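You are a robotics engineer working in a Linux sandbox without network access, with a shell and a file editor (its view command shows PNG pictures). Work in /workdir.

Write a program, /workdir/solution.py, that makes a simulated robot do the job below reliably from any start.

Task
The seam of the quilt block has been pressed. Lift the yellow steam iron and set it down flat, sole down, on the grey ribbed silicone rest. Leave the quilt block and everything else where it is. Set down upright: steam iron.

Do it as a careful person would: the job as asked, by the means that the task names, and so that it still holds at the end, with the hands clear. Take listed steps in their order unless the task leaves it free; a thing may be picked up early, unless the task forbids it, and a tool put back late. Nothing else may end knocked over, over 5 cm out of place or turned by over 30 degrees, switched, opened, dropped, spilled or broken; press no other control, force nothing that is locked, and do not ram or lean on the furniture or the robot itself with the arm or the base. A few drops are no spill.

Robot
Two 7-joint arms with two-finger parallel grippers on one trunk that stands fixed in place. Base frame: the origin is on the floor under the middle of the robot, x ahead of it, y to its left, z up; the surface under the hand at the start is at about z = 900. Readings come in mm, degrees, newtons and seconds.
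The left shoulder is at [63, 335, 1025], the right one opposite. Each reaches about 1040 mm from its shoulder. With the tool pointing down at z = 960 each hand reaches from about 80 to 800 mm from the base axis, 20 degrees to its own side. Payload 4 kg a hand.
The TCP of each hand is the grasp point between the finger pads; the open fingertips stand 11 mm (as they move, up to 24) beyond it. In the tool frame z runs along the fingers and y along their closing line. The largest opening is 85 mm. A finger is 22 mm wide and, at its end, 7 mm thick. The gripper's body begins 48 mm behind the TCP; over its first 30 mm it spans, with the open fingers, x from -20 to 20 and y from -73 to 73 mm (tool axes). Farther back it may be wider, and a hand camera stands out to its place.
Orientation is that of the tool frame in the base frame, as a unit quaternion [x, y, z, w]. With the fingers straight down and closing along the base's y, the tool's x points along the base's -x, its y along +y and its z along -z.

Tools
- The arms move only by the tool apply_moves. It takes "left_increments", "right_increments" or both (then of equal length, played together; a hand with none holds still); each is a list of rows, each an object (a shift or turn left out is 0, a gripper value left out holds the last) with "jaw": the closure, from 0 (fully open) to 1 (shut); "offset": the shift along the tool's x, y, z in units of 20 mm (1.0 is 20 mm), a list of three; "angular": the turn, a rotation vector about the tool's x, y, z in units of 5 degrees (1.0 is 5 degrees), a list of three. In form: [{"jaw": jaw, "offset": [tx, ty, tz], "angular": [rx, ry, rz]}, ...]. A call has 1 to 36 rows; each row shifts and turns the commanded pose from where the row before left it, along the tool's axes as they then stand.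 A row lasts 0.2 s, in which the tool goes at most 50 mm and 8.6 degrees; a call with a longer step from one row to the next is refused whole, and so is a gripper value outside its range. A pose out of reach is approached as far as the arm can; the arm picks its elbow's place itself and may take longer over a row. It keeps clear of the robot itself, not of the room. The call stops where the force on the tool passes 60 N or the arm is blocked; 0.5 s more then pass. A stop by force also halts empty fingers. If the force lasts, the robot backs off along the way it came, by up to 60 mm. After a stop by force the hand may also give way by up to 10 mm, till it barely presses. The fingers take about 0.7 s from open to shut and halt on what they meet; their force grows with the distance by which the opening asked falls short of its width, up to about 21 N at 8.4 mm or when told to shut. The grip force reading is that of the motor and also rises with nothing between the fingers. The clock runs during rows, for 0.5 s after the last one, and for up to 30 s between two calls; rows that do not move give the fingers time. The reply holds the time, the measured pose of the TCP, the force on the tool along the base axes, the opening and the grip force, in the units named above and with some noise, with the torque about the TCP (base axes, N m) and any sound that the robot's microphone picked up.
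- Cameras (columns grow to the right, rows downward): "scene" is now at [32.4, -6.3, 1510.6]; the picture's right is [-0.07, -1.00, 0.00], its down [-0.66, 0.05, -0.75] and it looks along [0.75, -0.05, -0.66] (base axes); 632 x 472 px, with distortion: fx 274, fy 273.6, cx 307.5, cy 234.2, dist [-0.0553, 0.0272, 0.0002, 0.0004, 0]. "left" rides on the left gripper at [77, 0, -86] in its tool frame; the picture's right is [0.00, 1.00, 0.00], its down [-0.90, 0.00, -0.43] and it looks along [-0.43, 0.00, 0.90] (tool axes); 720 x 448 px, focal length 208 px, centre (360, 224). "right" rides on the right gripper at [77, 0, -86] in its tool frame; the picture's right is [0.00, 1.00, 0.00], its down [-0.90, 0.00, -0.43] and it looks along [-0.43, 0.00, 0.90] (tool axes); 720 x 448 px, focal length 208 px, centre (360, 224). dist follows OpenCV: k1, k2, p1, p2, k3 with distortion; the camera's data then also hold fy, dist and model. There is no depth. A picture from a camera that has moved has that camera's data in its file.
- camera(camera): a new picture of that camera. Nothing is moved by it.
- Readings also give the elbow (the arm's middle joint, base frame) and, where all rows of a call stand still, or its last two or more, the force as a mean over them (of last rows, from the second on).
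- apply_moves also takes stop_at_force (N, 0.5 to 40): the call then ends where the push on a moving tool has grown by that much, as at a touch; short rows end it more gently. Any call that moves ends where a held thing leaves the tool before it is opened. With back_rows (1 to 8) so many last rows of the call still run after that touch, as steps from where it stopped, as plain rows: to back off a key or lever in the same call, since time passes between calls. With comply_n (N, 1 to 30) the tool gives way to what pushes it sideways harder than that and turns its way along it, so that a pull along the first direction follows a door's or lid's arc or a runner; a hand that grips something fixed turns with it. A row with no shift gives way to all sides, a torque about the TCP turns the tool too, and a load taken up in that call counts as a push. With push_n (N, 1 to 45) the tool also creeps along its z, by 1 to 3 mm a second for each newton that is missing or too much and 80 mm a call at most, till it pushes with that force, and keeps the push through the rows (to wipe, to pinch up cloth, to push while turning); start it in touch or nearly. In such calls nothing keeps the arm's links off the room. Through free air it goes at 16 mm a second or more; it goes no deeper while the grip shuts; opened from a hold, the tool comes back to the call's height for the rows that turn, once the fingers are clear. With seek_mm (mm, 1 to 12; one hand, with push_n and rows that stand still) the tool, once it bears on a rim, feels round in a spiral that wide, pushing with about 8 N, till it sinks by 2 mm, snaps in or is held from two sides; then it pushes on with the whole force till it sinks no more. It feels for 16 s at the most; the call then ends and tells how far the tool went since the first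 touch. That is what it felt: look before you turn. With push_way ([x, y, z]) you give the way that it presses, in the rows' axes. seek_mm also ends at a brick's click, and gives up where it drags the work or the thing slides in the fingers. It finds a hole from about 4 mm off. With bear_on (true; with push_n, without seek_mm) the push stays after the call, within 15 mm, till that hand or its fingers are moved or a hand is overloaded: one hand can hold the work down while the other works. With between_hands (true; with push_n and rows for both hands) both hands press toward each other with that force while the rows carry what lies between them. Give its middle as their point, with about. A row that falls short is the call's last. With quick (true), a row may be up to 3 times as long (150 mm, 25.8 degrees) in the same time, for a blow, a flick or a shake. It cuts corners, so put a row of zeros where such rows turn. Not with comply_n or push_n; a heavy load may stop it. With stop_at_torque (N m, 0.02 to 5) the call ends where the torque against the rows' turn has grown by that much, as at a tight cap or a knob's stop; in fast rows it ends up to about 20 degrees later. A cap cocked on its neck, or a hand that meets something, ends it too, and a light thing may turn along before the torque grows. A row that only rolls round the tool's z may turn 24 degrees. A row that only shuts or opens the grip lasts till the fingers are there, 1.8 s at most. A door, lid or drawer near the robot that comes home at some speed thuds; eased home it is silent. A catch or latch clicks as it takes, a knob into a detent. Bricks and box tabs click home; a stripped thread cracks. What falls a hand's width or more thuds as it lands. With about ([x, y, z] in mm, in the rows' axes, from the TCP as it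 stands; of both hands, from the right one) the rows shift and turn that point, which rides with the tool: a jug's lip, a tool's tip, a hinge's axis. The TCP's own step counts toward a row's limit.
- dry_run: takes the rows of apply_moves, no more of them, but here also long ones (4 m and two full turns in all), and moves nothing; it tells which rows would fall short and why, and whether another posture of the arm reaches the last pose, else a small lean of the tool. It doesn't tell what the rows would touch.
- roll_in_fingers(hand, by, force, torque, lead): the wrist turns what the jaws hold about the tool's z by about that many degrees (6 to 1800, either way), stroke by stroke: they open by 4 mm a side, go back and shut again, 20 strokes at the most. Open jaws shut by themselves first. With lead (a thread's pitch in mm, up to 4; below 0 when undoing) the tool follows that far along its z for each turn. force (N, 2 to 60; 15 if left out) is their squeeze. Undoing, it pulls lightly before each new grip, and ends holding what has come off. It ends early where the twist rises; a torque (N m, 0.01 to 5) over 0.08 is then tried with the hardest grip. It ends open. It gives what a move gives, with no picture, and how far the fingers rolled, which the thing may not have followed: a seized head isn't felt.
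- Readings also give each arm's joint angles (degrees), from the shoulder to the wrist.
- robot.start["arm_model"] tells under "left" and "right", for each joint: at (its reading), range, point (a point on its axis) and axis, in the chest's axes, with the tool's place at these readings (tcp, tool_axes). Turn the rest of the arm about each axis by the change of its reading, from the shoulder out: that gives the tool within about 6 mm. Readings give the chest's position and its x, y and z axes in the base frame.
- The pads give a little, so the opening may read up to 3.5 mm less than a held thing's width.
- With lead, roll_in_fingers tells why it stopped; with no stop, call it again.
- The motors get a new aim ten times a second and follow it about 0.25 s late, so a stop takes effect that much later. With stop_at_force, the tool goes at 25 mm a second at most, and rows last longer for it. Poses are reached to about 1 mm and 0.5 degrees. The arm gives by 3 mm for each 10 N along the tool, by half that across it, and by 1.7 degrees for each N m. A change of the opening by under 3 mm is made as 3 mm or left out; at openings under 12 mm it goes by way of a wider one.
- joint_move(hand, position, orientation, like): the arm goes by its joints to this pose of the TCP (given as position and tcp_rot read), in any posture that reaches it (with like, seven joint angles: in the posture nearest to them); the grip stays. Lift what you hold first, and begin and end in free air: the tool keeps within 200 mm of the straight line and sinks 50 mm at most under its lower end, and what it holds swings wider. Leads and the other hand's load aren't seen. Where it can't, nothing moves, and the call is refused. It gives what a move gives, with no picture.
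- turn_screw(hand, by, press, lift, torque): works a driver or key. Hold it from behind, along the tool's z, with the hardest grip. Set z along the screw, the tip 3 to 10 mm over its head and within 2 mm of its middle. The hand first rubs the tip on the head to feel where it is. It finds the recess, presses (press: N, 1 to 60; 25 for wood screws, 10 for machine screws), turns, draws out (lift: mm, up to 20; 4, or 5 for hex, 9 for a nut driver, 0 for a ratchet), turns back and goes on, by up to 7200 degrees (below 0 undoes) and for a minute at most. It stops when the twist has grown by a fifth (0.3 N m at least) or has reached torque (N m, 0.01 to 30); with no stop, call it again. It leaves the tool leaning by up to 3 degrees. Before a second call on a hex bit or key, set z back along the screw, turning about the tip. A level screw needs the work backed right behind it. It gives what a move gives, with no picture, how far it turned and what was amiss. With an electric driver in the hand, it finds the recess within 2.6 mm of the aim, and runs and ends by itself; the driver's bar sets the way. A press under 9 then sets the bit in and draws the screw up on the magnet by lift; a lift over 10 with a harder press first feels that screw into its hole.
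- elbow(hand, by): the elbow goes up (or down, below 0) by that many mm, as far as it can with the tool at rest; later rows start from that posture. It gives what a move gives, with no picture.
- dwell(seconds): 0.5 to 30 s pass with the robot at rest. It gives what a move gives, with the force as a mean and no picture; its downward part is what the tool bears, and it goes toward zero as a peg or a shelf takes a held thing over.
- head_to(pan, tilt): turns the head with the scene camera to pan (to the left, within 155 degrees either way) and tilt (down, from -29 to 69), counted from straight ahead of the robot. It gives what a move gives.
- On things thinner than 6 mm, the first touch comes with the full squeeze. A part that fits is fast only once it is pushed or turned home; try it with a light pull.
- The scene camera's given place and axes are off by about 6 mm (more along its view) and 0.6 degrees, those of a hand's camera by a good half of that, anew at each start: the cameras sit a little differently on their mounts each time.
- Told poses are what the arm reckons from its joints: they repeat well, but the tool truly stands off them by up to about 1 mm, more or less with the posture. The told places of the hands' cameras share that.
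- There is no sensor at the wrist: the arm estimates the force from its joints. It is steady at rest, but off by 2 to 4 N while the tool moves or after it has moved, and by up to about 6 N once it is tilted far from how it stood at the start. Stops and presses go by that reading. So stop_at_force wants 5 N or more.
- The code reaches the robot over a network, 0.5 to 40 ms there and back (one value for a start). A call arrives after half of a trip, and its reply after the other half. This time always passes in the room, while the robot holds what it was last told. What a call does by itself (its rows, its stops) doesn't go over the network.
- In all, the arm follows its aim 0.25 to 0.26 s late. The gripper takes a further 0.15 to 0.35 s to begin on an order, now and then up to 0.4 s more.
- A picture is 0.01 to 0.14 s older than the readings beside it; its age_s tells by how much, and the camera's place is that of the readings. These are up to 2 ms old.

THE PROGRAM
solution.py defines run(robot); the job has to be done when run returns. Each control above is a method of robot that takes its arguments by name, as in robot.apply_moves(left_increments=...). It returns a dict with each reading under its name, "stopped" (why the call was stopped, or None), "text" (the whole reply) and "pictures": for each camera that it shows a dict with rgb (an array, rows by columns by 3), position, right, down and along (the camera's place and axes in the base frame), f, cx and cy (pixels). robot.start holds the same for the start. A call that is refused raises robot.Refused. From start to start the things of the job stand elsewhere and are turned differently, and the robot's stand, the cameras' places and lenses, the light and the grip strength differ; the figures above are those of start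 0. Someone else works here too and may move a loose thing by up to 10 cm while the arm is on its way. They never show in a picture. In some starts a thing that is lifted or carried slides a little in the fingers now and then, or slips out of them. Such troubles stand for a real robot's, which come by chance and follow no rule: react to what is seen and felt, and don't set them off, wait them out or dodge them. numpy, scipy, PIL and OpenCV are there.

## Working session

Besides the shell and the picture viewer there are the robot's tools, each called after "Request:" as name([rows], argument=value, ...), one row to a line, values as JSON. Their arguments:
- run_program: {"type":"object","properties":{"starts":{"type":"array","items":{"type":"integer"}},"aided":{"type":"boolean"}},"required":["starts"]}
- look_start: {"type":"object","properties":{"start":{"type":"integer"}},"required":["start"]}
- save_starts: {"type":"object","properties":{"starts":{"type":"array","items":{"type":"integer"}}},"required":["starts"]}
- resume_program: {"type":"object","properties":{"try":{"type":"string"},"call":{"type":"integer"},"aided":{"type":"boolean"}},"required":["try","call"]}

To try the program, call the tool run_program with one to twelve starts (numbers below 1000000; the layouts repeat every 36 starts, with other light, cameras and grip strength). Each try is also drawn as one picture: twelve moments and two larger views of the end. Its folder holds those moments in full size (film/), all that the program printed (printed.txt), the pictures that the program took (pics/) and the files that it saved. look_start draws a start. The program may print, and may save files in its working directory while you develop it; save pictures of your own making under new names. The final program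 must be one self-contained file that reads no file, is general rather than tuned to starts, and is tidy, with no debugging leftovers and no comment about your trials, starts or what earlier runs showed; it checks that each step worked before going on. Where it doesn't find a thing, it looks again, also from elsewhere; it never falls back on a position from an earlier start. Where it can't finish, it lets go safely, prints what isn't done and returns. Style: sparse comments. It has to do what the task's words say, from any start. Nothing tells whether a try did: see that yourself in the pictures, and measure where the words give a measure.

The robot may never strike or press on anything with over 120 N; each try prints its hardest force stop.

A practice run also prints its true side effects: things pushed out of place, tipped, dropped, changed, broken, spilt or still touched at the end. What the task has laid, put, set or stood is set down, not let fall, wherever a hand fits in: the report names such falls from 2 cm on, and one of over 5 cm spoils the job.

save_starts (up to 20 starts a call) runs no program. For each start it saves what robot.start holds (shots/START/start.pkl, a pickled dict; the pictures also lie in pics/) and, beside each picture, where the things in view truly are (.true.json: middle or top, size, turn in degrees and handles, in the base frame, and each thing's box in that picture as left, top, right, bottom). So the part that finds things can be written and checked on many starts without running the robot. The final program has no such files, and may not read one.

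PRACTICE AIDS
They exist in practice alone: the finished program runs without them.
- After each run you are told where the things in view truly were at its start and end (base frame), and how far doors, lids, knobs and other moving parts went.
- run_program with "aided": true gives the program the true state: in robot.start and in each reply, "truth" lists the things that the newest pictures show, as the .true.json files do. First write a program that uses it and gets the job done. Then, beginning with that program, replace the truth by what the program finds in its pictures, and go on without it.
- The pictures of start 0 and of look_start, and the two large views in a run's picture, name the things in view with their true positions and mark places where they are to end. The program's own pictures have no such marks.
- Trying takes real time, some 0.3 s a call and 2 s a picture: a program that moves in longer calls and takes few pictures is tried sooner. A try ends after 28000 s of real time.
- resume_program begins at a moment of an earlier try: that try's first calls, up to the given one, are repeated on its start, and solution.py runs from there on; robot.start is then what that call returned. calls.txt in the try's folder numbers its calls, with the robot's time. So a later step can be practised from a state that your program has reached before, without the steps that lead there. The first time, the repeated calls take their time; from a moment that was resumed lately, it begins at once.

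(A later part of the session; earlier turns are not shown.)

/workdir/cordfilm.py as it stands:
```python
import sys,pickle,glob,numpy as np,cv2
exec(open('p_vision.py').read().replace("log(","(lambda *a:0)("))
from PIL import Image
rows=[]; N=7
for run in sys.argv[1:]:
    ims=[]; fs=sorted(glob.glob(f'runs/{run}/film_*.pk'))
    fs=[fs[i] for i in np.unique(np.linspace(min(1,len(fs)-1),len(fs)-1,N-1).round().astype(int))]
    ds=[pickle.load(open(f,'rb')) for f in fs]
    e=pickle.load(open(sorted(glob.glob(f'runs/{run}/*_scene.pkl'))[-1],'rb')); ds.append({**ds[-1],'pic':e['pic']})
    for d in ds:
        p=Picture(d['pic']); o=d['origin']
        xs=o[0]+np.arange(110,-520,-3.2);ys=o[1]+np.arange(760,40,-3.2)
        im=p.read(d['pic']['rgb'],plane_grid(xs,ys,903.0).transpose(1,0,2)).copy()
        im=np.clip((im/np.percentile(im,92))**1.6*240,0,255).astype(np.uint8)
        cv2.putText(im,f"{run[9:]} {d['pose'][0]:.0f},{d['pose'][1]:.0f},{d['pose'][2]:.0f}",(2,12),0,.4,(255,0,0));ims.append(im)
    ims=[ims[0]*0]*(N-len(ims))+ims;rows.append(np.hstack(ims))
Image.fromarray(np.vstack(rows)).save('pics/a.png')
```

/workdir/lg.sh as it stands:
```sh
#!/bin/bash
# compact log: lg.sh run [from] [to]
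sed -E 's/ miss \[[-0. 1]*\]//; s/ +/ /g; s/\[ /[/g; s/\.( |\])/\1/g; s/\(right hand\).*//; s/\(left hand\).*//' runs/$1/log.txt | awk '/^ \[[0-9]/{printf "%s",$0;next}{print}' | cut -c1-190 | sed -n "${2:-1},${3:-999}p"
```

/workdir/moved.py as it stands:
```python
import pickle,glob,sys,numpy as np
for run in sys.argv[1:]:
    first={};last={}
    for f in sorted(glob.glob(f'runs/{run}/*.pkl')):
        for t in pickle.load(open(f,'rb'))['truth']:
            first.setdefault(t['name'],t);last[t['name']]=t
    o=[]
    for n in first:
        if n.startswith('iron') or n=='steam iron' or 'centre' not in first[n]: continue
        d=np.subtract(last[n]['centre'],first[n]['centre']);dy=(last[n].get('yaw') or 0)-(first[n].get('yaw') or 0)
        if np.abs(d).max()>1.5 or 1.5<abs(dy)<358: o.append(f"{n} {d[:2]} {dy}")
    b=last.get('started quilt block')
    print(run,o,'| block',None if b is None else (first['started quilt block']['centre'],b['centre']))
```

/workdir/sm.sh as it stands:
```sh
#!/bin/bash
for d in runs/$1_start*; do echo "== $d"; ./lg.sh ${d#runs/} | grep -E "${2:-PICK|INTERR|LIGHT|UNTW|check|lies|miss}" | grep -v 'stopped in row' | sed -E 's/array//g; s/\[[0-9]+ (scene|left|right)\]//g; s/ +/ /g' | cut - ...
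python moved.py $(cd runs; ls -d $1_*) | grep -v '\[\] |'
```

Request:
run_program(starts=[1018,1021,1027,143,8,10,19,35,31,22], aided=true)

```text
start 1018: the program ran to its end; ended at 142 s after 100 calls; force stops 0; side effects: none; picture: runs/035_start1018/film.png
truly, at the start (base frame, mm): steam iron middle [841.0, -90.0, 997.0], turned 52.0 degrees; silicone iron rest middle [419.0, 250.0, 903.0], turned 16.0 degrees; iron cord middle [619.0, 215.0, 921.0]; iron heat dial middle [764.0, -187.0, 1073.0], turned to 0.0 degrees (shut 0.0, open 210.0)
truly, at the end (base frame, mm): steam iron middle [417.0, 261.0, 977.0], turned -74.0 degrees; silicone iron rest middle [419.0, 250.0, 903.0], turned 16.0 degrees; iron filler lid middle [442.0, 173.0, 1012.0], turned to -0.0 degrees (shut 0.0, open 88.0); iron steam button middle [434.0, 238.0, 1042.0], slid to -0.0 (shut 0.0, open 4.0); iron spray button middle [414.0, 232.0, 1042.0], slid to -0.0 (shut 0.0, open 4.0); iron heat dial middle [383.0, 380.0, 1053.0], turned to 0.0 degrees (shut 0.0, open 210.0); sewn centre patches middle [833.0, -31.0, 926.0], its own corners [[799.0, -5.0, 926.0], [810.0, -68.0, 926.0], [867.0, -58.0, 926.0], [857.0, 5.0, 926.0]], 100% lying open; started quilt block middle [852.0, -41.0, 926.0], its own corners [[750.0, 32.0, 926.0], [779.0, -143.0, 926.0], [954.0, -114.0, 930.0], [925.0, 61.0, 926.0]], 100% lying open; sewn leaf patch middle [876.0, -25.0, 926.0], its own corners [[858.0, 5.0, 926.0], [868.0, -58.0, 926.0], [894.0, -54.0, 926.0], [883.0, 9.0, 926.0]], 100% lying open; pressing board middle [884.0, 40.0, 914.0], turned -91.0 degrees; iron cord middle [555.0, 488.0, 923.0]
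truly, parts that move: iron heat dial turns from 0 (shut) to 210 (open) degrees: 0 at the start, 0 to 0 on the way, 0 at the end; thread tension dial turns from -90 (shut) to 90 (open) degrees: -0 at the start, -0 to -0 on the way, -0 at the end; presser foot lever turns from 0 (shut) to 50 (open) degrees: 49.4 at the start, 49.4 to 49.4 on the way, 49.4 at the end; iron steam button slides from 0 (shut) to 4 (open) mm: -0 at the start, -0 to -0 on the way, -0 at the end; iron spray button slides from 0 (shut) to 4 (open) mm: -0 at the start, -0 to -0 on the way, -0 at the end; iron filler lid turns from 0 (shut) to 88 (open) degrees: -0 at the start, -0 to -0 on the way, -0 at the end; bobbin cover slides from 0 (shut) to 45 (open) mm: 0 at the start, 0 to 0 on the way, 0 at the end
The iron stands flat on its rest.

start 1021: the program ran to its end; ended at 144 s after 104 calls; force stops 0; side effects: none; picture: runs/035_start1021/film.png
truly, at the start (base frame, mm): steam iron middle [841.0, -90.0, 997.0], turned 52.0 degrees; silicone iron rest middle [410.0, 214.0, 903.0], turned -161.0 degrees; iron cord middle [619.0, 215.0, 921.0]; iron heat dial middle [764.0, -187.0, 1073.0], turned to 0.0 degrees (shut 0.0, open 210.0); checked fabric strip middle [683.0, -332.0, 903.0], its own corners [[638.0, -301.0, 903.0], [638.0, -339.0, 903.0], [729.0, -360.0, 903.0], [728.0, -323.0, 903.0]], 100% lying open; flowered fabric strip middle [685.0, -337.0, 904.0], its own corners [[639.0, -307.0, 904.0], [640.0, -344.0, 904.0], [730.0, -365.0, 903.0], [729.0, -328.0, 903.0]], 100% lying open; dotted fabric strip middle [686.0, -340.0, 906.0], its own corners [[637.0, -316.0, 906.0], [643.0, -352.0, 903.0], [735.0, -363.0, 904.0], [729.0, -326.0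, 903.0]], 100% lying open; iron steam button middle [850.0, -62.0, 1063.0], slid to -0.0 (shut 0.0, open 4.0); pale dotted fabric strip middle [683.0, -417.0, 903.0], its own corners [[630.0, -383.0, 903.0], [628.0, -420.0, 903.0], [737.0, -448.0, 903.0], [738.0, -411.0, 903.0]], 100% lying open; iron spray button middle [866.0, -75.0, 1063.0], slid to -0.0 (shut 0.0, open 4.0); pale flowered fabric strip middle [685.0, -421.0, 904.0], its own corners [[628.0, -394.0, 904.0], [631.0, -431.0, 903.0], [742.0, -445.0, 903.0], [739.0, -408.0, 903.0]], 100% lying open; plain fabric strip middle [686.0, -425.0, 905.0], its own corners [[628.0, -401.0, 907.0], [632.0, -436.0, 903.0], [744.0, -448.0, 903.0], [740.0, -411.0, 904.0]], 100% lying open
truly, at the end (base frame, mm): steam iron middle [408.0, 222.0, 977.0], turned -71.0 degrees; silicone iron rest middle [410.0, 214.0, 903.0], turned -161.0 degrees; iron filler lid middle [438.0, 136.0, 1012.0], turned to -0.0 degrees (shut 0.0, open 88.0); iron steam button middle [426.0, 200.0, 1042.0], slid to -0.0 (shut 0.0, open 4.0); iron spray button middle [407.0, 193.0, 1042.0], slid to -0.0 (shut 0.0, open 4.0); iron heat dial middle [367.0, 339.0, 1053.0], turned to 0.0 degrees (shut 0.0, open 210.0); sewn centre patches middle [833.0, -31.0, 926.0], its own corners [[799.0, -5.0, 926.0], [810.0, -67.0, 926.0], [867.0, -58.0, 926.0], [857.0, 5.0, 926.0]], 100% lying open; started quilt block middle [852.0, -41.0, 926.0], its own corners [[750.0, 33.0, 926.0], [779.0, -143.0, 926.0], [954.0, -114.0, 930.0], [925.0, 62.0, 926.0]], 100% lying open; sewn leaf patch middle [876.0, -24.0, 926.0], its own corners [[858.0, 5.0, 926.0], [868.0, -58.0, 926.0], [894.0, -54.0, 926.0], [883.0, 9.0, 926.0]], 100% lying open; iron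 cord middle [498.0, 541.0, 915.0]; pressing board middle [884.0, 40.0, 914.0], turned -91.0 degrees
truly, parts that move: iron heat dial turns from 0 (shut) to 210 (open) degrees: 0 at the start, 0 to 0 on the way, 0 at the end; iron steam button slides from 0 (shut) to 4 (open) mm: -0 at the start, -0 to -0 on the way, -0 at the end; iron spray button slides from 0 (shut) to 4 (open) mm: -0 at the start, -0 to -0 on the way, -0 at the end; thread tension dial turns from -90 (shut) to 90 (open) degrees: -0 at the start, -0 to -0 on the way, -0 at the end; presser foot lever turns from 0 (shut) to 50 (open) degrees: 49.4 at the start, 49.4 to 49.4 on the way, 49.4 at the end; iron filler lid turns from 0 (shut) to 88 (open) degrees: -0 at the start, -0 to -0 on the way, -0 at the end; bobbin cover slides from 0 (shut) to 45 (open) mm: 0 at the start, 0 to 0 on the way, 0 at the end
The iron stands flat on its rest.

start 1027: the program ran to its end; ended at 135 s after 100 calls; force stops 0; side effects: none; picture: runs/035_start1027/film.png
truly, at the start (base frame, mm): steam iron middle [891.0, -90.0, 997.0], turned 52.0 degrees; silicone iron rest middle [443.0, 267.0, 903.0], turned -26.0 degrees; iron cord middle [669.0, 215.0, 921.0]
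truly, at the end (base frame, mm): steam iron middle [446.0, 282.0, 977.0], turned -116.0 degrees; silicone iron rest middle [443.0, 267.0, 903.0], turned -26.0 degrees; iron heat dial middle [501.0, 393.0, 1053.0], turned to 0.0 degrees (shut 0.0, open 210.0); iron spray button middle [425.0, 263.0, 1042.0], slid to -0.0 (shut 0.0, open 4.0); iron steam button middle [444.0, 253.0, 1042.0], slid to -0.0 (shut 0.0, open 4.0); iron filler lid middle [406.0, 200.0, 1012.0], turned to -0.0 degrees (shut 0.0, open 88.0); iron cord middle [604.0, 549.0, 914.0]
truly, parts that move: thread tension dial turns from -90 (shut) to 90 (open) degrees: -0 at the start, -0 to -0 on the way, -0 at the end; iron heat dial turns from 0 (shut) to 210 (open) degrees: 0 at the start, 0 to 0 on the way, 0 at the end; iron steam button slides from 0 (shut) to 4 (open) mm: -0 at the start, -0 to -0 on the way, -0 at the end; iron spray button slides from 0 (shut) to 4 (open) mm: -0 at the start, -0 to -0 on the way, -0 at the end; iron filler lid turns from 0 (shut) to 88 (open) degrees: -0 at the start, -0 to -0 on the way, -0 at the end; bobbin cover slides from 0 (shut) to 45 (open) mm: 0 at the start, 0 to 0 on the way, 0 at the end
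The iron stands flat on its rest.

start 143: the program ran to its end; ended at 141 s after 108 calls; force stops 0; side effects: none; picture: runs/035_start143/film.png
truly, at the start (base frame, mm): steam iron middle [891.0, -90.0, 997.0], turned 52.0 degrees; silicone iron rest middle [441.0, 184.0, 903.0], turned 15.0 degrees; iron cord middle [669.0, 215.0, 921.0]; iron heat dial middle [814.0, -187.0, 1073.0], turned to 0.0 degrees (shut 0.0, open 210.0); checked fabric strip middle [733.0, -332.0, 903.0], its own corners [[688.0, -301.0, 903.0], [688.0, -339.0, 903.0], [779.0, -360.0, 903.0], [778.0, -323.0, 903.0]], 100% lying open; flowered fabric strip middle [734.0, -337.0, 904.0], its own corners [[689.0, -307.0, 904.0], [690.0, -344.0, 904.0], [780.0, -365.0, 903.0], [779.0, -328.0, 903.0]], 100% lying open; dotted fabric strip middle [736.0, -340.0, 906.0], its own corners [[687.0, -317.0, 906.0], [692.0, -352.0, 903.0], [785.0, -363.0, 904.0], [779.0, -326.0, 903.0]], 100% lying open
truly, at the end (base frame, mm): steam iron middle [437.0, 199.0, 977.0], turned -75.0 degrees; silicone iron rest middle [441.0, 184.0, 903.0], turned 15.0 degrees; iron filler lid middle [461.0, 111.0, 1012.0], turned to -0.0 degrees (shut 0.0, open 88.0); iron steam button middle [454.0, 176.0, 1042.0], slid to -0.0 (shut 0.0, open 4.0); iron spray button middle [434.0, 170.0, 1042.0], slid to -0.0 (shut 0.0, open 4.0); iron heat dial middle [404.0, 319.0, 1053.0], turned to 0.0 degrees (shut 0.0, open 210.0); sewn centre patches middle [883.0, -31.0, 926.0], its own corners [[849.0, -5.0, 926.0], [860.0, -68.0, 926.0], [917.0, -58.0, 926.0], [907.0, 5.0, 926.0]], 100% lying open; iron cord middle [542.0, 520.0, 918.0]; started quilt block middle [902.0, -41.0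, 926.0], its own corners [[800.0, 32.0, 926.0], [829.0, -143.0, 926.0], [1004.0, -114.0, 930.0], [975.0, 61.0, 926.0]], 100% lying open; checked fabric strip middle [733.0, -332.0, 903.0], its own corners [[688.0, -301.0, 903.0], [688.0, -339.0, 903.0], [779.0, -360.0, 903.0], [778.0, -323.0, 903.0]], 100% lying open; sewn leaf patch middle [926.0, -25.0, 926.0], its own corners [[908.0, 5.0, 926.0], [918.0, -58.0, 926.0], [944.0, -54.0, 926.0], [933.0, 9.0, 926.0]], 100% lying open; pressing board middle [934.0, 40.0, 914.0], turned -91.0 degrees
truly, parts that move: iron heat dial turns from 0 (shut) to 210 (open) degrees: 0 at the start, 0 to 0 on the way, 0 at the end; thread tension dial turns from -90 (shut) to 90 (open) degrees: -0 at the start, -0 to -0 on the way, -0 at the end; iron steam button slides from 0 (shut) to 4 (open) mm: -0 at the start, -0 to -0 on the way, -0 at the end; iron filler lid turns from 0 (shut) to 88 (open) degrees: -0 at the start, -0 to -0 on the way, -0 at the end; bobbin cover slides from 0 (shut) to 45 (open) mm: 0 at the start, 0 to 0 on the way, 0 at the end; iron spray button slides from 0 (shut) to 4 (open) mm: -0 at the start, -0 to -0 on the way, -0 at the end
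The iron stands flat on its rest.

start 8: the program ran to its end; ended at 140 s after 103 calls; force stops 0; side effects: none; picture: runs/035_start8/film.png
truly, at the start (base frame, mm): steam iron middle [891.0, -90.0, 997.0], turned 52.0 degrees; silicone iron rest middle [418.0, 327.0, 903.0], turned 172.0 degrees; iron cord middle [669.0, 215.0, 921.0]; checked fabric strip middle [733.0, -332.0, 903.0], its own corners [[688.0, -301.0, 903.0], [688.0, -339.0, 903.0], [779.0, -360.0, 903.0], [778.0, -323.0, 903.0]], 100% lying open; flowered fabric strip middle [734.0, -337.0, 904.0], its own corners [[689.0, -307.0, 904.0], [690.0, -344.0, 904.0], [780.0, -365.0, 903.0], [779.0, -328.0, 903.0]], 100% lying open; dotted fabric strip middle [736.0, -340.0, 906.0], its own corners [[687.0, -317.0, 906.0], [692.0, -352.0, 903.0], [785.0, -363.0, 904.0], [779.0, -326.0, 903.0]], 100% lying open
truly, at the end (base frame, mm): steam iron middle [419.0, 346.0, 977.0], turned -99.0 degrees; silicone iron rest middle [418.0, 327.0, 903.0], turned 172.0 degrees; iron heat dial middle [437.0, 468.0, 1053.0], turned to 0.0 degrees (shut 0.0, open 210.0); iron filler lid middle [405.0, 255.0, 1012.0], turned to -0.0 degrees (shut 0.0, open 88.0); iron spray button middle [404.0, 321.0, 1042.0], slid to -0.0 (shut 0.0, open 4.0); iron steam button middle [425.0, 317.0, 1042.0], slid to -0.0 (shut 0.0, open 4.0); iron cord middle [624.0, 394.0, 921.0]
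truly, parts that move: thread tension dial turns from -90 (shut) to 90 (open) degrees: -0 at the start, -0 to -0 on the way, -0 at the end; iron heat dial turns from 0 (shut) to 210 (open) degrees: 0 at the start, 0 to 0 on the way, 0 at the end; iron steam button slides from 0 (shut) to 4 (open) mm: -0 at the start, -0 to -0 on the way, -0 at the end; iron spray button slides from 0 (shut) to 4 (open) mm: -0 at the start, -0 to -0 on the way, -0 at the end; iron filler lid turns from 0 (shut) to 88 (open) degrees: -0 at the start, -0 to -0 on the way, -0 at the end; bobbin cover slides from 0 (shut) to 45 (open) mm: 0 at the start, 0 to 0 on the way, 0 at the end
The iron stands flat on its rest.

start 10: the program ran to its end; ended at 138 s after 100 calls; force stops 0; side effects: none; picture: runs/035_start10/film.png
truly, at the start (base frame, mm): steam iron middle [841.0, -90.0, 997.0], turned 52.0 degrees; silicone iron rest middle [419.0, 250.0, 903.0], turned 16.0 degrees; iron cord middle [619.0, 215.0, 921.0]; iron heat dial middle [764.0, -187.0, 1073.0], turned to 0.0 degrees (shut 0.0, open 210.0)
truly, at the end (base frame, mm): steam iron middle [414.0, 265.0, 977.0], turned -74.0 degrees; silicone iron rest middle [419.0, 250.0, 903.0], turned 16.0 degrees; iron filler lid middle [439.0, 177.0, 1012.0], turned to -0.0 degrees (shut 0.0, open 88.0); iron steam button middle [432.0, 242.0, 1042.0], slid to -0.0 (shut 0.0, open 4.0); iron spray button middle [411.0, 236.0, 1042.0], slid to -0.0 (shut 0.0, open 4.0); iron heat dial middle [381.0, 385.0, 1053.0], turned to 0.0 degrees (shut 0.0, open 210.0); sewn centre patches middle [833.0, -31.0, 926.0], its own corners [[799.0, -5.0, 926.0], [810.0, -67.0, 926.0], [867.0, -58.0, 926.0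], [857.0, 5.0, 926.0]], 100% lying open; started quilt block middle [852.0, -41.0, 926.0], its own corners [[750.0, 33.0, 926.0], [779.0, -143.0, 926.0], [954.0, -114.0, 930.0], [925.0, 62.0, 926.0]], 100% lying open; sewn leaf patch middle [876.0, -24.0, 926.0], its own corners [[858.0, 5.0, 926.0], [868.0, -58.0, 926.0], [894.0, -54.0, 926.0], [883.0, 9.0, 926.0]], 100% lying open; pressing board middle [884.0, 40.0, 914.0], turned -91.0 degrees; iron cord middle [554.0, 490.0, 922.0]
truly, parts that move: iron heat dial turns from 0 (shut) to 210 (open) degrees: 0 at the start, 0 to 0 on the way, 0 at the end; thread tension dial turns from -90 (shut) to 90 (open) degrees: -0 at the start, -0 to -0 on the way, -0 at the end; presser foot lever turns from 0 (shut) to 50 (open) degrees: 49.4 at the start, 49.4 to 49.4 on the way, 49.4 at the end; iron steam button slides from 0 (shut) to 4 (open) mm: -0 at the start, -0 to -0 on the way, -0 at the end; iron spray button slides from 0 (shut) to 4 (open) mm: -0 at the start, -0 to -0 on the way, -0 at the end; iron filler lid turns from 0 (shut) to 88 (open) degrees: -0 at the start, -0 to -0 on the way, -0 at the end; bobbin cover slides from 0 (shut) to 45 (open) mm: 0 at the start, 0 to 0 on the way, 0 at the end
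The iron stands flat on its rest.

start 19: the program ran to its end; ended at 143 s after 99 calls; force stops 0; side effects: none; picture: runs/035_start19/film.png
truly, at the start (base frame, mm): steam iron middle [891.0, -90.0, 997.0], turned 52.0 degrees; silicone iron rest middle [443.0, 267.0, 903.0], turned -26.0 degrees; iron cord middle [669.0, 215.0, 921.0]
truly, at the end (base frame, mm): steam iron middle [448.0, 285.0, 977.0], turned -116.0 degrees; silicone iron rest middle [443.0, 267.0, 903.0], turned -26.0 degrees; iron heat dial middle [502.0, 397.0, 1053.0], turned to 0.0 degrees (shut 0.0, open 210.0); iron spray button middle [427.0, 265.0, 1042.0], slid to -0.0 (shut 0.0, open 4.0); iron steam button middle [446.0, 256.0, 1042.0], slid to -0.0 (shut 0.0, open 4.0); iron filler lid middle [408.0, 203.0, 1012.0], turned to -0.0 degrees (shut 0.0, open 88.0); iron cord middle [644.0, 361.0, 921.0]
truly, parts that move: thread tension dial turns from -90 (shut) to 90 (open) degrees: -0 at the start, -0 to -0 on the way, -0 at the end; iron heat dial turns from 0 (shut) to 210 (open) degrees: 0 at the start, 0 to 0 on the way, 0 at the end; iron steam button slides from 0 (shut) to 4 (open) mm: -0 at the start, -0 to -0 on the way, -0 at the end; iron spray button slides from 0 (shut) to 4 (open) mm: -0 at the start, -0 to -0 on the way, -0 at the end; iron filler lid turns from 0 (shut) to 88 (open) degrees: -0 at the start, -0 to -0 on the way, -0 at the end; bobbin cover slides from 0 (shut) to 45 (open) mm: 0 at the start, 0 to 0 on the way, 0 at the end
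The iron stands flat on its rest.

start 35: the program ran to its end; ended at 108 s after 78 calls; force stops 0; side effects: none; picture: runs/035_start35/film.png
truly, at the start (base frame, mm): steam iron middle [891.0, -90.0, 997.0], turned 52.0 degrees; silicone iron rest middle [441.0, 184.0, 903.0], turned 15.0 degrees; iron cord middle [669.0, 215.0, 921.0]
truly, at the end (base frame, mm): steam iron middle [437.0, 198.0, 977.0], turned -75.0 degrees; silicone iron rest middle [441.0, 184.0, 903.0], turned 15.0 degrees; iron filler lid middle [461.0, 110.0, 1012.0], turned to -0.0 degrees (shut 0.0, open 88.0); iron steam button middle [454.0, 175.0, 1042.0], slid to -0.0 (shut 0.0, open 4.0); iron spray button middle [434.0, 169.0, 1042.0], slid to -0.0 (shut 0.0, open 4.0); iron heat dial middle [405.0, 318.0, 1053.0], turned to 0.0 degrees (shut 0.0, open 210.0); sewn centre patches middle [883.0, -31.0, 926.0], its own corners [[849.0, -5.0, 926.0], [860.0, -68.0, 926.0], [917.0, -58.0, 926.0], [907.0, 5.0, 926.0]], 100% lying open; iron cord middle [543.0, 522.0, 919.0]; started quilt block middle [902.0, -41.0, 926.0], its own corners [[800.0, 32.0, 926.0], [829.0, -143.0, 926.0], [1004.0, -114.0, 930.0], [975.0, 61.0, 926.0]], 100% lying open; checked fabric strip middle [733.0, -332.0, 903.0], its own corners [[688.0, -301.0, 903.0], [688.0, -339.0, 903.0], [779.0, -360.0, 903.0], [778.0, -323.0, 903.0]], 100% lying open; flowered fabric strip middle [734.0, -337.0, 904.0], its own corners [[689.0, -307.0, 904.0], [690.0, -344.0, 904.0], [780.0, -365.0, 903.0], [779.0, -328.0, 903.0]], 100% lying open; dotted fabric strip middle [736.0, -340.0, 906.0], its own corners [[687.0, -317.0, 906.0], [692.0, -352.0, 903.0], [785.0, -363.0, 904.0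], [779.0, -326.0, 903.0]], 100% lying open; sewn leaf patch middle [926.0, -25.0, 926.0], its own corners [[908.0, 5.0, 926.0], [918.0, -58.0, 926.0], [944.0, -54.0, 926.0], [933.0, 9.0, 926.0]], 100% lying open; pressing board middle [934.0, 40.0, 914.0], turned -91.0 degrees
truly, parts that move: thread tension dial turns from -90 (shut) to 90 (open) degrees: -0 at the start, -0 to -0 on the way, -0 at the end; iron heat dial turns from 0 (shut) to 210 (open) degrees: 0 at the start, 0 to 0 on the way, 0 at the end; iron steam button slides from 0 (shut) to 4 (open) mm: -0 at the start, -0 to -0 on the way, -0 at the end; iron filler lid turns from 0 (shut) to 88 (open) degrees: -0 at the start, -0 to -0 on the way, -0 at the end; bobbin cover slides from 0 (shut) to 45 (open) mm: 0 at the start, 0 to 0 on the way, 0 at the end; iron spray button slides from 0 (shut) to 4 (open) mm: -0 at the start, -0 to -0 on the way, -0 at the end
The iron stands flat on its rest.

start 31: the program ran to its end; ended at 103 s after 74 calls; force stops 0; side effects: none; picture: runs/035_start31/film.png
truly, at the start (base frame, mm): steam iron middle [791.0, -140.0, 997.0], turned 52.0 degrees; silicone iron rest middle [355.0, 145.0, 903.0], turned -143.0 degrees; iron cord middle [569.0, 165.0, 921.0]; iron heat dial middle [714.0, -237.0, 1073.0], turned to 0.0 degrees (shut 0.0, open 210.0)
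truly, at the end (base frame, mm): steam iron middle [348.0, 155.0, 977.0], turned -52.0 degrees; silicone iron rest middle [355.0, 145.0, 903.0], turned -143.0 degrees; iron filler lid middle [404.0, 83.0, 1012.0], turned to -0.0 degrees (shut 0.0, open 88.0); iron steam button middle [373.0, 140.0, 1042.0], slid to -0.0 (shut 0.0, open 4.0); iron spray button middle [356.0, 127.0, 1042.0], slid to -0.0 (shut 0.0, open 4.0); sewn centre patches middle [783.0, -81.0, 926.0], its own corners [[749.0, -55.0, 926.0], [760.0, -118.0, 926.0], [817.0, -108.0, 926.0], [807.0, -45.0, 926.0]], 100% lying open; started quilt block middle [802.0, -91.0, 926.0], its own corners [[700.0, -18.0, 926.0], [729.0, -193.0, 926.0], [904.0, -164.0, 930.0], [875.0, 11.0, 926.0]], 100% lying open; sewn leaf patch middle [826.0, -75.0, 926.0], its own corners [[808.0, -45.0, 926.0], [818.0, -108.0, 926.0], [844.0, -104.0, 926.0], [833.0, -41.0, 926.0]], 100% lying open; iron heat dial middle [272.0, 252.0, 1053.0], turned to 0.0 degrees (shut 0.0, open 210.0); pressing board middle [834.0, -10.0, 914.0], turned -91.0 degrees; iron cord middle [430.0, 484.0, 917.0]
truly, parts that move: iron heat dial turns from 0 (shut) to 210 (open) degrees: 0 at the start, 0 to 0 on the way, 0 at the end; thread tension dial turns from -90 (shut) to 90 (open) degrees: -0 at the start, -0 to -0 on the way, -0 at the end; presser foot lever turns from 0 (shut) to 50 (open) degrees: 49.4 at the start, 49.4 to 49.4 on the way, 49.4 at the end; needle bar slides from 0 (shut) to 24 (open) mm: 0.1 at the start, 0.1 to 0.1 on the way, 0.1 at the end; bobbin cover slides from 0 (shut) to 45 (open) mm: 0 at the start, 0 to 0 on the way, 0 at the end; iron steam button slides from 0 (shut) to 4 (open) mm: -0 at the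 start, -0 to -0 on the way, -0 at the end; iron spray button slides from 0 (shut) to 4 (open) mm: -0 at the start, -0 to -0 on the way, -0 at the end; iron filler lid turns from 0 (shut) to 88 (open) degrees: -0 at the start, -0 to -0 on the way, -0 at the end
The iron stands flat on its rest.

start 22: the program ran to its end; ended at 101 s after 68 calls; force stops 0; side effects: none; picture: runs/035_start22/film.png
truly, at the start (base frame, mm): steam iron middle [841.0, -90.0, 997.0], turned 52.0 degrees; silicone iron rest middle [469.0, 108.0, 903.0], turned 1.0 degrees; iron cord middle [619.0, 215.0, 921.0]
truly, at the end (base frame, mm): steam iron middle [471.0, 122.0, 977.0], turned -89.0 degrees; silicone iron rest middle [469.0, 108.0, 903.0], turned 1.0 degrees; iron filler lid middle [473.0, 31.0, 1012.0], turned to -0.0 degrees (shut 0.0, open 88.0); iron steam button middle [482.0, 95.0, 1042.0], slid to -0.0 (shut 0.0, open 4.0); iron spray button middle [461.0, 95.0, 1042.0], slid to -0.0 (shut 0.0, open 4.0); checked fabric strip middle [683.0, -332.0, 903.0], its own corners [[638.0, -301.0, 903.0], [638.0, -339.0, 903.0], [729.0, -360.0, 903.0], [728.0, -323.0, 903.0]], 100% lying open; iron heat dial middle [469.0, 246.0, 1053.0], turned to 0.0 degrees (shut 0.0, open 210.0); flowered fabric strip middle [684.0, -337.0, 904.0], its own corners [[639.0, -307.0, 904.0], [640.0, -344.0, 904.0], [730.0, -365.0, 903.0], [729.0, -328.0, 903.0]], 100% lying open; dotted fabric strip middle [686.0, -340.0, 906.0], its own corners [[637.0, -317.0, 906.0], [642.0, -352.0, 903.0], [735.0, -363.0, 904.0], [729.0, -326.0, 903.0]], 100% lying open; iron cord middle [541.0, 455.0, 919.0]; pale dotted fabric strip middle [683.0, -417.0, 903.0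], its own corners [[629.0, -383.0, 903.0], [628.0, -420.0, 903.0], [737.0, -449.0, 903.0], [738.0, -411.0, 903.0]], 100% lying open; iron plug middle [750.0, 558.0, 955.0], turned 0.0 degrees; pale flowered fabric strip middle [685.0, -421.0, 904.0], its own corners [[627.0, -394.0, 904.0], [631.0, -431.0, 903.0], [742.0, -446.0, 903.0], [739.0, -408.0, 903.0]], 100% lying open; sewn centre patches middle [833.0, -31.0, 926.0], its own corners [[799.0, -5.0, 926.0], [810.0, -68.0, 926.0], [867.0, -58.0, 926.0], [857.0, 5.0, 926.0]], 100% lying open; plain fabric strip middle [686.0, -425.0, 905.0], its own corners [[628.0, -401.0, 907.0], [632.0, -436.0, 903.0], [744.0, -448.0, 903.0], [740.0, -411.0, 904.0]], 100% lying open; started quilt block middle [852.0, -41.0, 926.0], its own corners [[750.0, 32.0, 926.0], [779.0, -143.0, 926.0], [954.0, -114.0, 930.0], [925.0, 61.0, 926.0]], 100% lying open
truly, parts that move: thread tension dial turns from -90 (shut) to 90 (open) degrees: -0 at the start, -0 to -0 on the way, -0 at the end; iron heat dial turns from 0 (shut) to 210 (open) degrees: 0 at the start, 0 to 0 on the way, 0 at the end; iron steam button slides from 0 (shut) to 4 (open) mm: -0 at the start, -0 to -0 on the way, -0 at the end; iron filler lid turns from 0 (shut) to 88 (open) degrees: -0 at the start, -0 to -0 on the way, -0 at the end; bobbin cover slides from 0 (shut) to 45 (open) mm: 0 at the start, 0 to 0 on the way, 0 at the end; iron spray button slides from 0 (shut) to 4 (open) mm: -0 at the start, -0 to -0 on the way, -0 at the end
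The iron stands flat on its rest.
```

```bash
cd /workdir; python3 cordfilm.py 035_start1018 035_start1021 035_start1027 035_start143 035_start8; ./sm.sh 035 'PICK|check|LIGHT'
```

```text
== runs/035_start10
PICK right [830 -105 1048 52 30 8]
PICK left [420 216 1028 -75 24 0]
check -5.6 0.9 [-0.4 0.1 0.6]
== runs/035_start1018
PICK right [830 -107 1050 52 30 8]
PICK left [424 212 1029 -74 25 -0]
check 0.9 1.2 [-0.2 -0 0.3]
== runs/035_start1021
PICK right [830 -108 1047 52 29 10]
check 16.8 -3.4 [0.6 0.4 0.9]
PICK left [401 223 1028 -70 26 1]
check 1.5 1.5 [-0.1 0.4 1 ]
== runs/035_start1027
PICK right [878 -104 1046 51 30 22]
PICK left [435 258 1028 -99 1 0]
check -3.9 -4.1 [-0.4 0.2 0.2]
== runs/035_start143
PICK right [881 -107 1046 51 30 24]
PICK right [490 -234 1019 -78 -2 0]
check -5.6 0.3 [0.7 0.3 0.9]
== runs/035_start19
PICK right [880 -107 1046 52 30 24]
PICK left [435 251 1028 -101 1 0]
 LIGHT [-1.9, 1.7, 1.6] [457 302 1049 -116 -0 -1]
check -7.8 -3.1 [0 0.4 0.1]
== runs/035_start22
PICK right [831 -105 1050 52 29 10]
check -2.1 2.5 [0.5 0.2 0.3]
== runs/035_start31
PICK right [778 -154 1049 52 28 -0]
check 1.0 1.5 [0.7 -0.2 0.9]
== runs/035_start35
PICK right [881 -105 1048 52 30 22]
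check -3.0 0.3 [0.4 0.3 0.5]
== runs/035_start8
PICK right [879 -104 1043 52 29 23]
PICK left [407 267 1028 -98 2 0]
check -7.4 -1.8 [-0.5 -0.1 0.3]
```

View /workdir/pics/a.png

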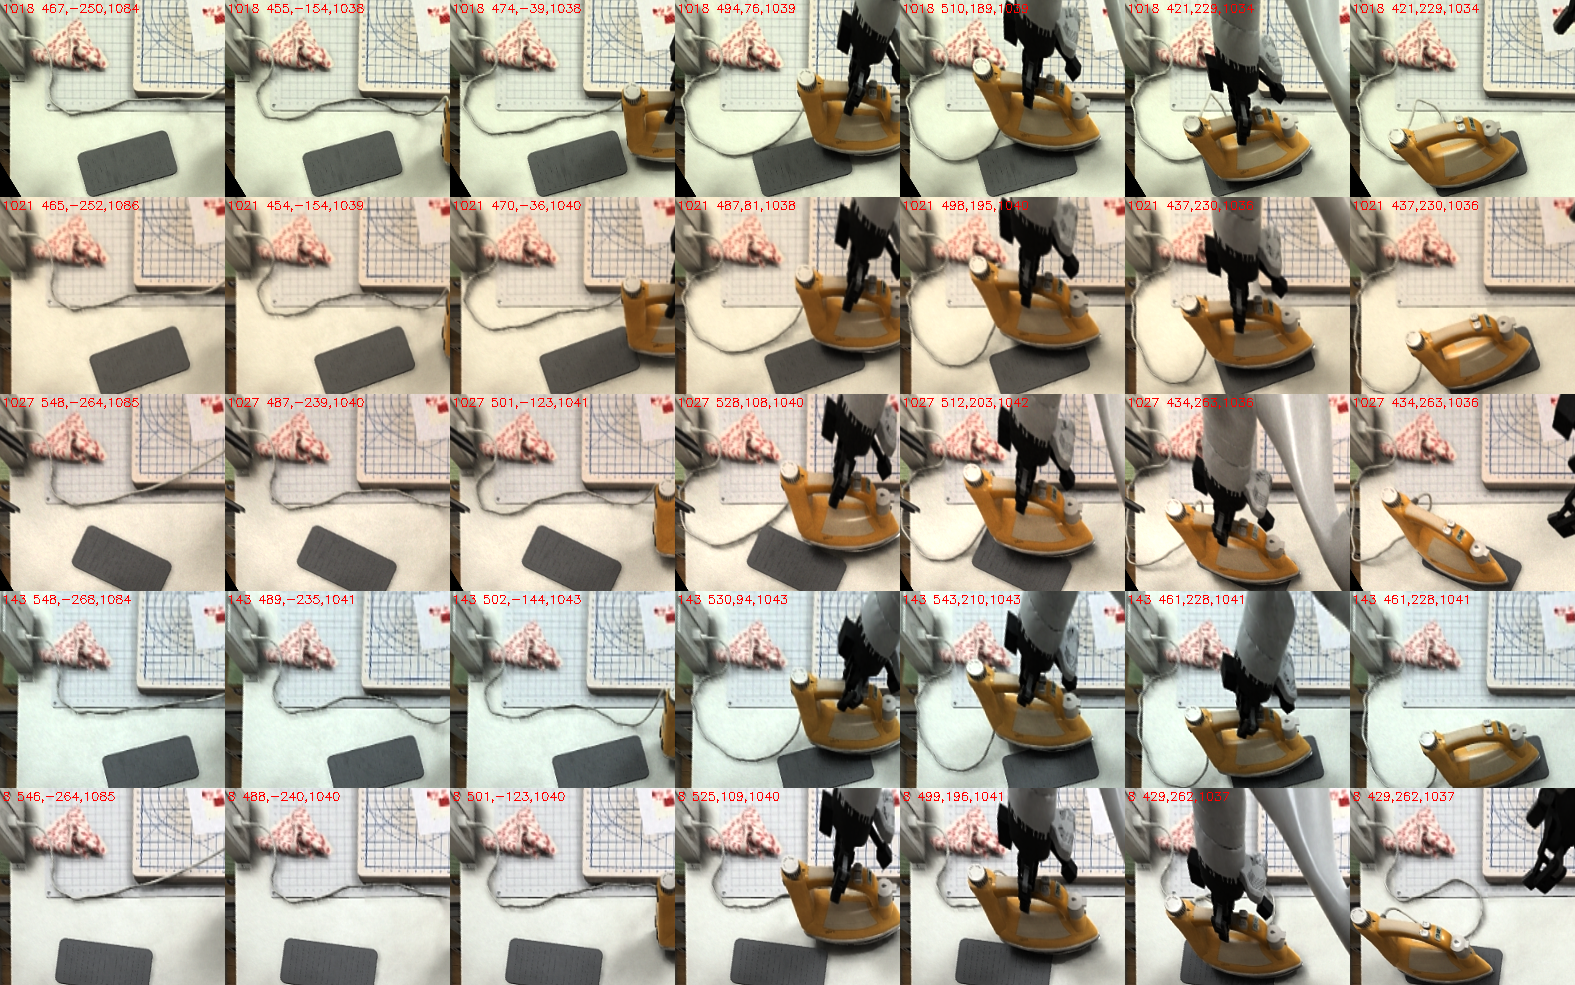

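```bash
cd /workdir; python3 cordfilm.py 035_start10 035_start19 035_start35 035_start31 035_start22; ./lg.sh 035_start19 | tail -42 | cut -c1-220; echo; ./lg.sh 035_start143 | sed -n '8,40p' | cut -c1-200
```

```text
 FILM [447 260 1035 -100 -28 5] [[800.0, 528.0, 955.0], [679.0, 542.0, 907.0], [521.0, 218.0, 939.0], [628.0, 173.0, 907.0]]
 move right 88.7 [434 260 1035 -100 -29 5] F [-4.5, -2.8, -11.3] w 33.6 q [70 44 47] 
 [11 scene] [12 right] held True (array([432., 253., 1039., -101., -2., -2]), array([-6., 1., -4])) ironerr [-1.5 -1.3 1 -0.1 0.3 0.4] tilt 3
 [13 scene] [14 left] align [1.8 4.7 -7.6 0 0 -0.3]
 align [-2 -1.6 4 -0.3 -0.7 -0.3]
 fit [7 20 21 28] 104 [-0.6 0 0 -0.1 0.2 -1.1]
 lies 3 1 resterr [-0.3 6.3 0.2]
 aim [459 307 1028 -115 -26 7] short 55.0
 move right 90.5 [435 258 1040 -100 -26 7] F [-1.7, -2.1, -16.7] w 33.6 q [68 45 47] 
DELIVERED
SET [435 258 1040 -100 -26 7] 33.6
 move right 93.2 [436 258 1028 -100 -27 7] miss [0 1 38 -0 -0 0] F [-0.3, -1.6, -8.8] w 33.6 q [69 46 48] stopped in row 11 
 move right 98.1 [437 221 1096 -100 -27 7] F [-2.3, -2.2, 1.6] w 85.2 q [67 40 49] 
 [15 right] sight True [434 251 1032 -101 1 -0] ironerr [-0.2 -1.3 0.3 -0.3 0.6 -0.1] tilt 0
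 move right 108.3 [401 -17 1150 64 45 15] F [-1.1, -2.5, 2.9] w 85.2 q [83 -13 38] 
 move left 111.1 [435 254 1170 -101 -0 -0] F [-0.9, 1.7, 0.1] w 85.2 q [-18 13 -39] 
 move left 112.0 [435 254 1128 -101 1 0] F [-0.5, -0.4, 0.3] w 85.2 q [-20 12 -38] 
 [16 left] sight True [435 251 1032 -101 -1 0] ironerr [-0.1 -0.7 0.3 0.2 -0.6 0 ] tilt 0
PICK left [435 251 1028 -101 1 0]
 move left 113.4 [435 252 1088 -101 1 -0] F [-1.0, 0.4, 1.1] w 85.2 q [-19 13 -38] 
 move left 116.3 [435 251 1029 -101 1 -0] F [-1.1, 0.1, 1.1] w 85.2 q [-18 15 -38] 
 [17 left] sight True [436 251 1030 -101 2 1] ironerr [-0.6 0.1 -2.1 0 1.7 0.8] tilt 0
 move left 120.2 [435 251 1051 -101 1 0] F [-0.6, -1.3, -15.5] w 33.6 q [-18 14 -38] 
 [18 scene] [19 left] held True (array([435., 251., 1053., -101., 0., 1]), array([0., 0., -3])) ironerr [-0.6 0.4 0.3 0.1 0.2 0.8] tilt 0
 aim [456 301 1029 -116 1 -1] short 0.0
 move left 122.0 [457 302 1049 -116 -0 -1] F [-1.9, 1.7, 1.6] w 34.8 q [-26 16 -38] 
 LIGHT [-1.9, 1.7, 1.6] [457 302 1049 -116 -0 -1]
 [20 scene] [21 left] held True (array([457., 303., 1032., -116., 0., -0]), array([1., 0., 17])) ironerr [-1 0.5 0 0.2 0.2 -0.2] tilt 0
SET [457 302 1049 -116 -0 -1] 34.8
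 move left 124.0 [457 302 1049 -116 0 -1] miss [-0 0 58 0 0 0] F [-1.3, -1.0, -8.1] w 33.9 q [-26 16 -38] stopped in row 4 
 move left 128.1 [456 302 1128 -116 0 -1] F [0.0, 0.1, -0.5] w 85.2 q [-25 14 -38] 
 [22 left] sight True [456 303 1032 -116 -0 0] ironerr [-0.8 -0.4 -0 0.1 -0.4 0 ] tilt 0
 move left 130.6 [424 354 1151 -116 45 -15] F [2.3, 1.3, 1.4] w 85.2 q [-54 28 -38] 
 [23 scene]found iron [458 308 1025 -116 0 -0] ironerr [-6.4 -1.4 -7 0.1 0.3 -0 ] tilt 0
 [24 scene] [25 left] [26 right] views [' ironerr [-7.4 -0.7 -8.4 0.1 0.4 0.1] tilt 0', ' ironerr [0.4 -0.2 -2.2 -0.1 0.6 0.1] tilt 0', ' ironerr [0.5 2.5 1.8 -0.1 0.1 0.1] tilt 0']
 align [0.8 5 -7.8 0.1 0.1 -0.1]
 align [-1.8 -2 -2 -0 0.2 -0 ]
 align [0.5 -3.4 2 -0.1 -0.3 0 ]
 fit [39 84 2 91] 234 [-0.4 -0.1 -0.2 -0.2 0.3 -0.2 -0.3 0.2 -0.8]
 rest [444 268 -116] resterr [0.5 0.6 -0.1]
check -7.8 -3.1 [0 0.4 0.1]
 [27 scene]

 move left 16.0 [444 466 1150 -75 45 -15] F [0.0, 0.7, -1.1] w 85.2 q [-50 17 0] 
 move right 18.7 [540 -130 1169 52 7 4] F [0.1, -0.5, 1.5] w 85.2 q [22 24 -1] 
 move right 21.4 [827 -129 1110 52 29 22] F [2.0, -0.2, -0.3] w 85.2 q [13 46 -3] 
 [3 right] sight True [881 -107 1050 52 1 -0] ironerr [-0.8 -2.5 -2.1 -0.4 0.5 -0.1] tilt 0
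PICK right [881 -107 1046 51 30 24]
 move right 22.6 [845 -117 1092 51 29 24] F [1.7, 0.0, 1.4] w 85.2 q [14 48 -2] 
 move right 25.5 [881 -108 1046 51 29 24] F [1.9, 0.5, 2.6] w 85.2 q [14 57 -2] 
 [4 right] sight True [880 -107 1052 52 -0 0] ironerr [-1.1 -2.3 -0.1 -0 -0.4 0.1] tilt 0
 move right 33.0 [743 -106 1068 51 29 24] F [1.9, -0.2, -16.8] w 34.4 q [18 32 -1] 
 FILM [602 -217 1084 -48 22 8] [[800.0, 528.0, 955.0], [668.0, 492.0, 906.0], [531.0, -43.0, 910.0], [577.0, -103.0, 1022.0]]
 move right 53.8 [548 -268 1084 -98 -12 -0] F [2.2, -0.9, -13.9] w 34.1 q [22 25 36] 
 FILM [548 -268 1084 -98 -12 -0] [[800.0, 528.0, 955.0], [667.0, 485.0, 906.0], [627.0, -166.0, 1033.0], [670.0, -169.0, 1016.0]]
 move right 54.8 [548 -267 1084 -98 -12 -0] F [2.4, -0.6, -13.7] w 34.1 q [22 25 36] 
 move right 57.0 [490 -242 1085 -78 -12 -0] F [0.4, 0.7, -15.5] w 34.1 q [25 19 32] 
 [5 scene] [6 right] held True (array([489., -237., 1070., -77., 7., -6]), array([6., 2., 14])) ironerr [-0.5 -1.6 -1.1 0.6 0.1 0.1] tilt 10
 [7 scene] [8 left] align [5.2 -8.6 -15.6 0.1 0 0.1]
 align None
 fit [42 104 42 77] 268 [-1.3 0.4 -0.9 0.5 0.8 -0.7]
 rest [440 187 -75] resterr [-1.3 2.9 -0.4]
 level -27.0 -8.3
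 move right 61.0 [491 -243 1086 -78 -39 0] F [0.5, -0.2, -13.8] w 34.1 q [7 26 31] 
 [9 scene] [10 right] held True (array([488., -234., 1073., -78., -4., -4]), array([8., 2., 14])) ironerr [2.3 -1.2 1 0.1 -0.5 0.8] tilt 6
SET [491 -243 1086 -78 -39 0] 34.1
 move right 65.1 [491 -243 1050 -78 -39 0] miss [0 0 53 0 -0 0] F [1.8, 2.1, -8.6] w 33.2 q [6 28 30] stopped in row 15 
 move right 69.8 [501 -292 1111 -78 -39 0] F [-0.1, 2.2, -1.9] w 85.2 q [-0 29 30] 
 [11 right] sight True [490 -236 1027 -77 0 0] ironerr [2.1 -0.5 0.8 -0.4 0.1 0.2] tilt 0
 move left 70.7 [456 481 1150 -75 45 -15] F [0.3, -0.1, -1.2] w 85.2 q [-50 20 1] 
 move right 72.3 [490 -236 1122 -77 -0 0] F [0.3, 0.8, 0.2] w 85.2 q [34 19 33] 
 [12 right] sight True [490 -234 1023 -78 -2 0] ironerr [0.8 -0.3 -2.9 -0.5 -1.7 0.1] tilt 0
PICK right [490 -234 1019 -78 -2 0]
 move right 73.7 [490 -236 1079 -78 -2 0] F [0.4, -1.0, 1.0] w 85.2 q [33 19 32] 
 move right 76.5 [489 -234 1019 -77 -2 -0] F [0.8, -1.2, 1.9] w 85.2 q [34 21 33] 
 [13 right] sight True [489 -235 1023 -77 0 0] ironerr [1 -0.7 -2.6 -0.2 0.3 0.1] tilt 0
```

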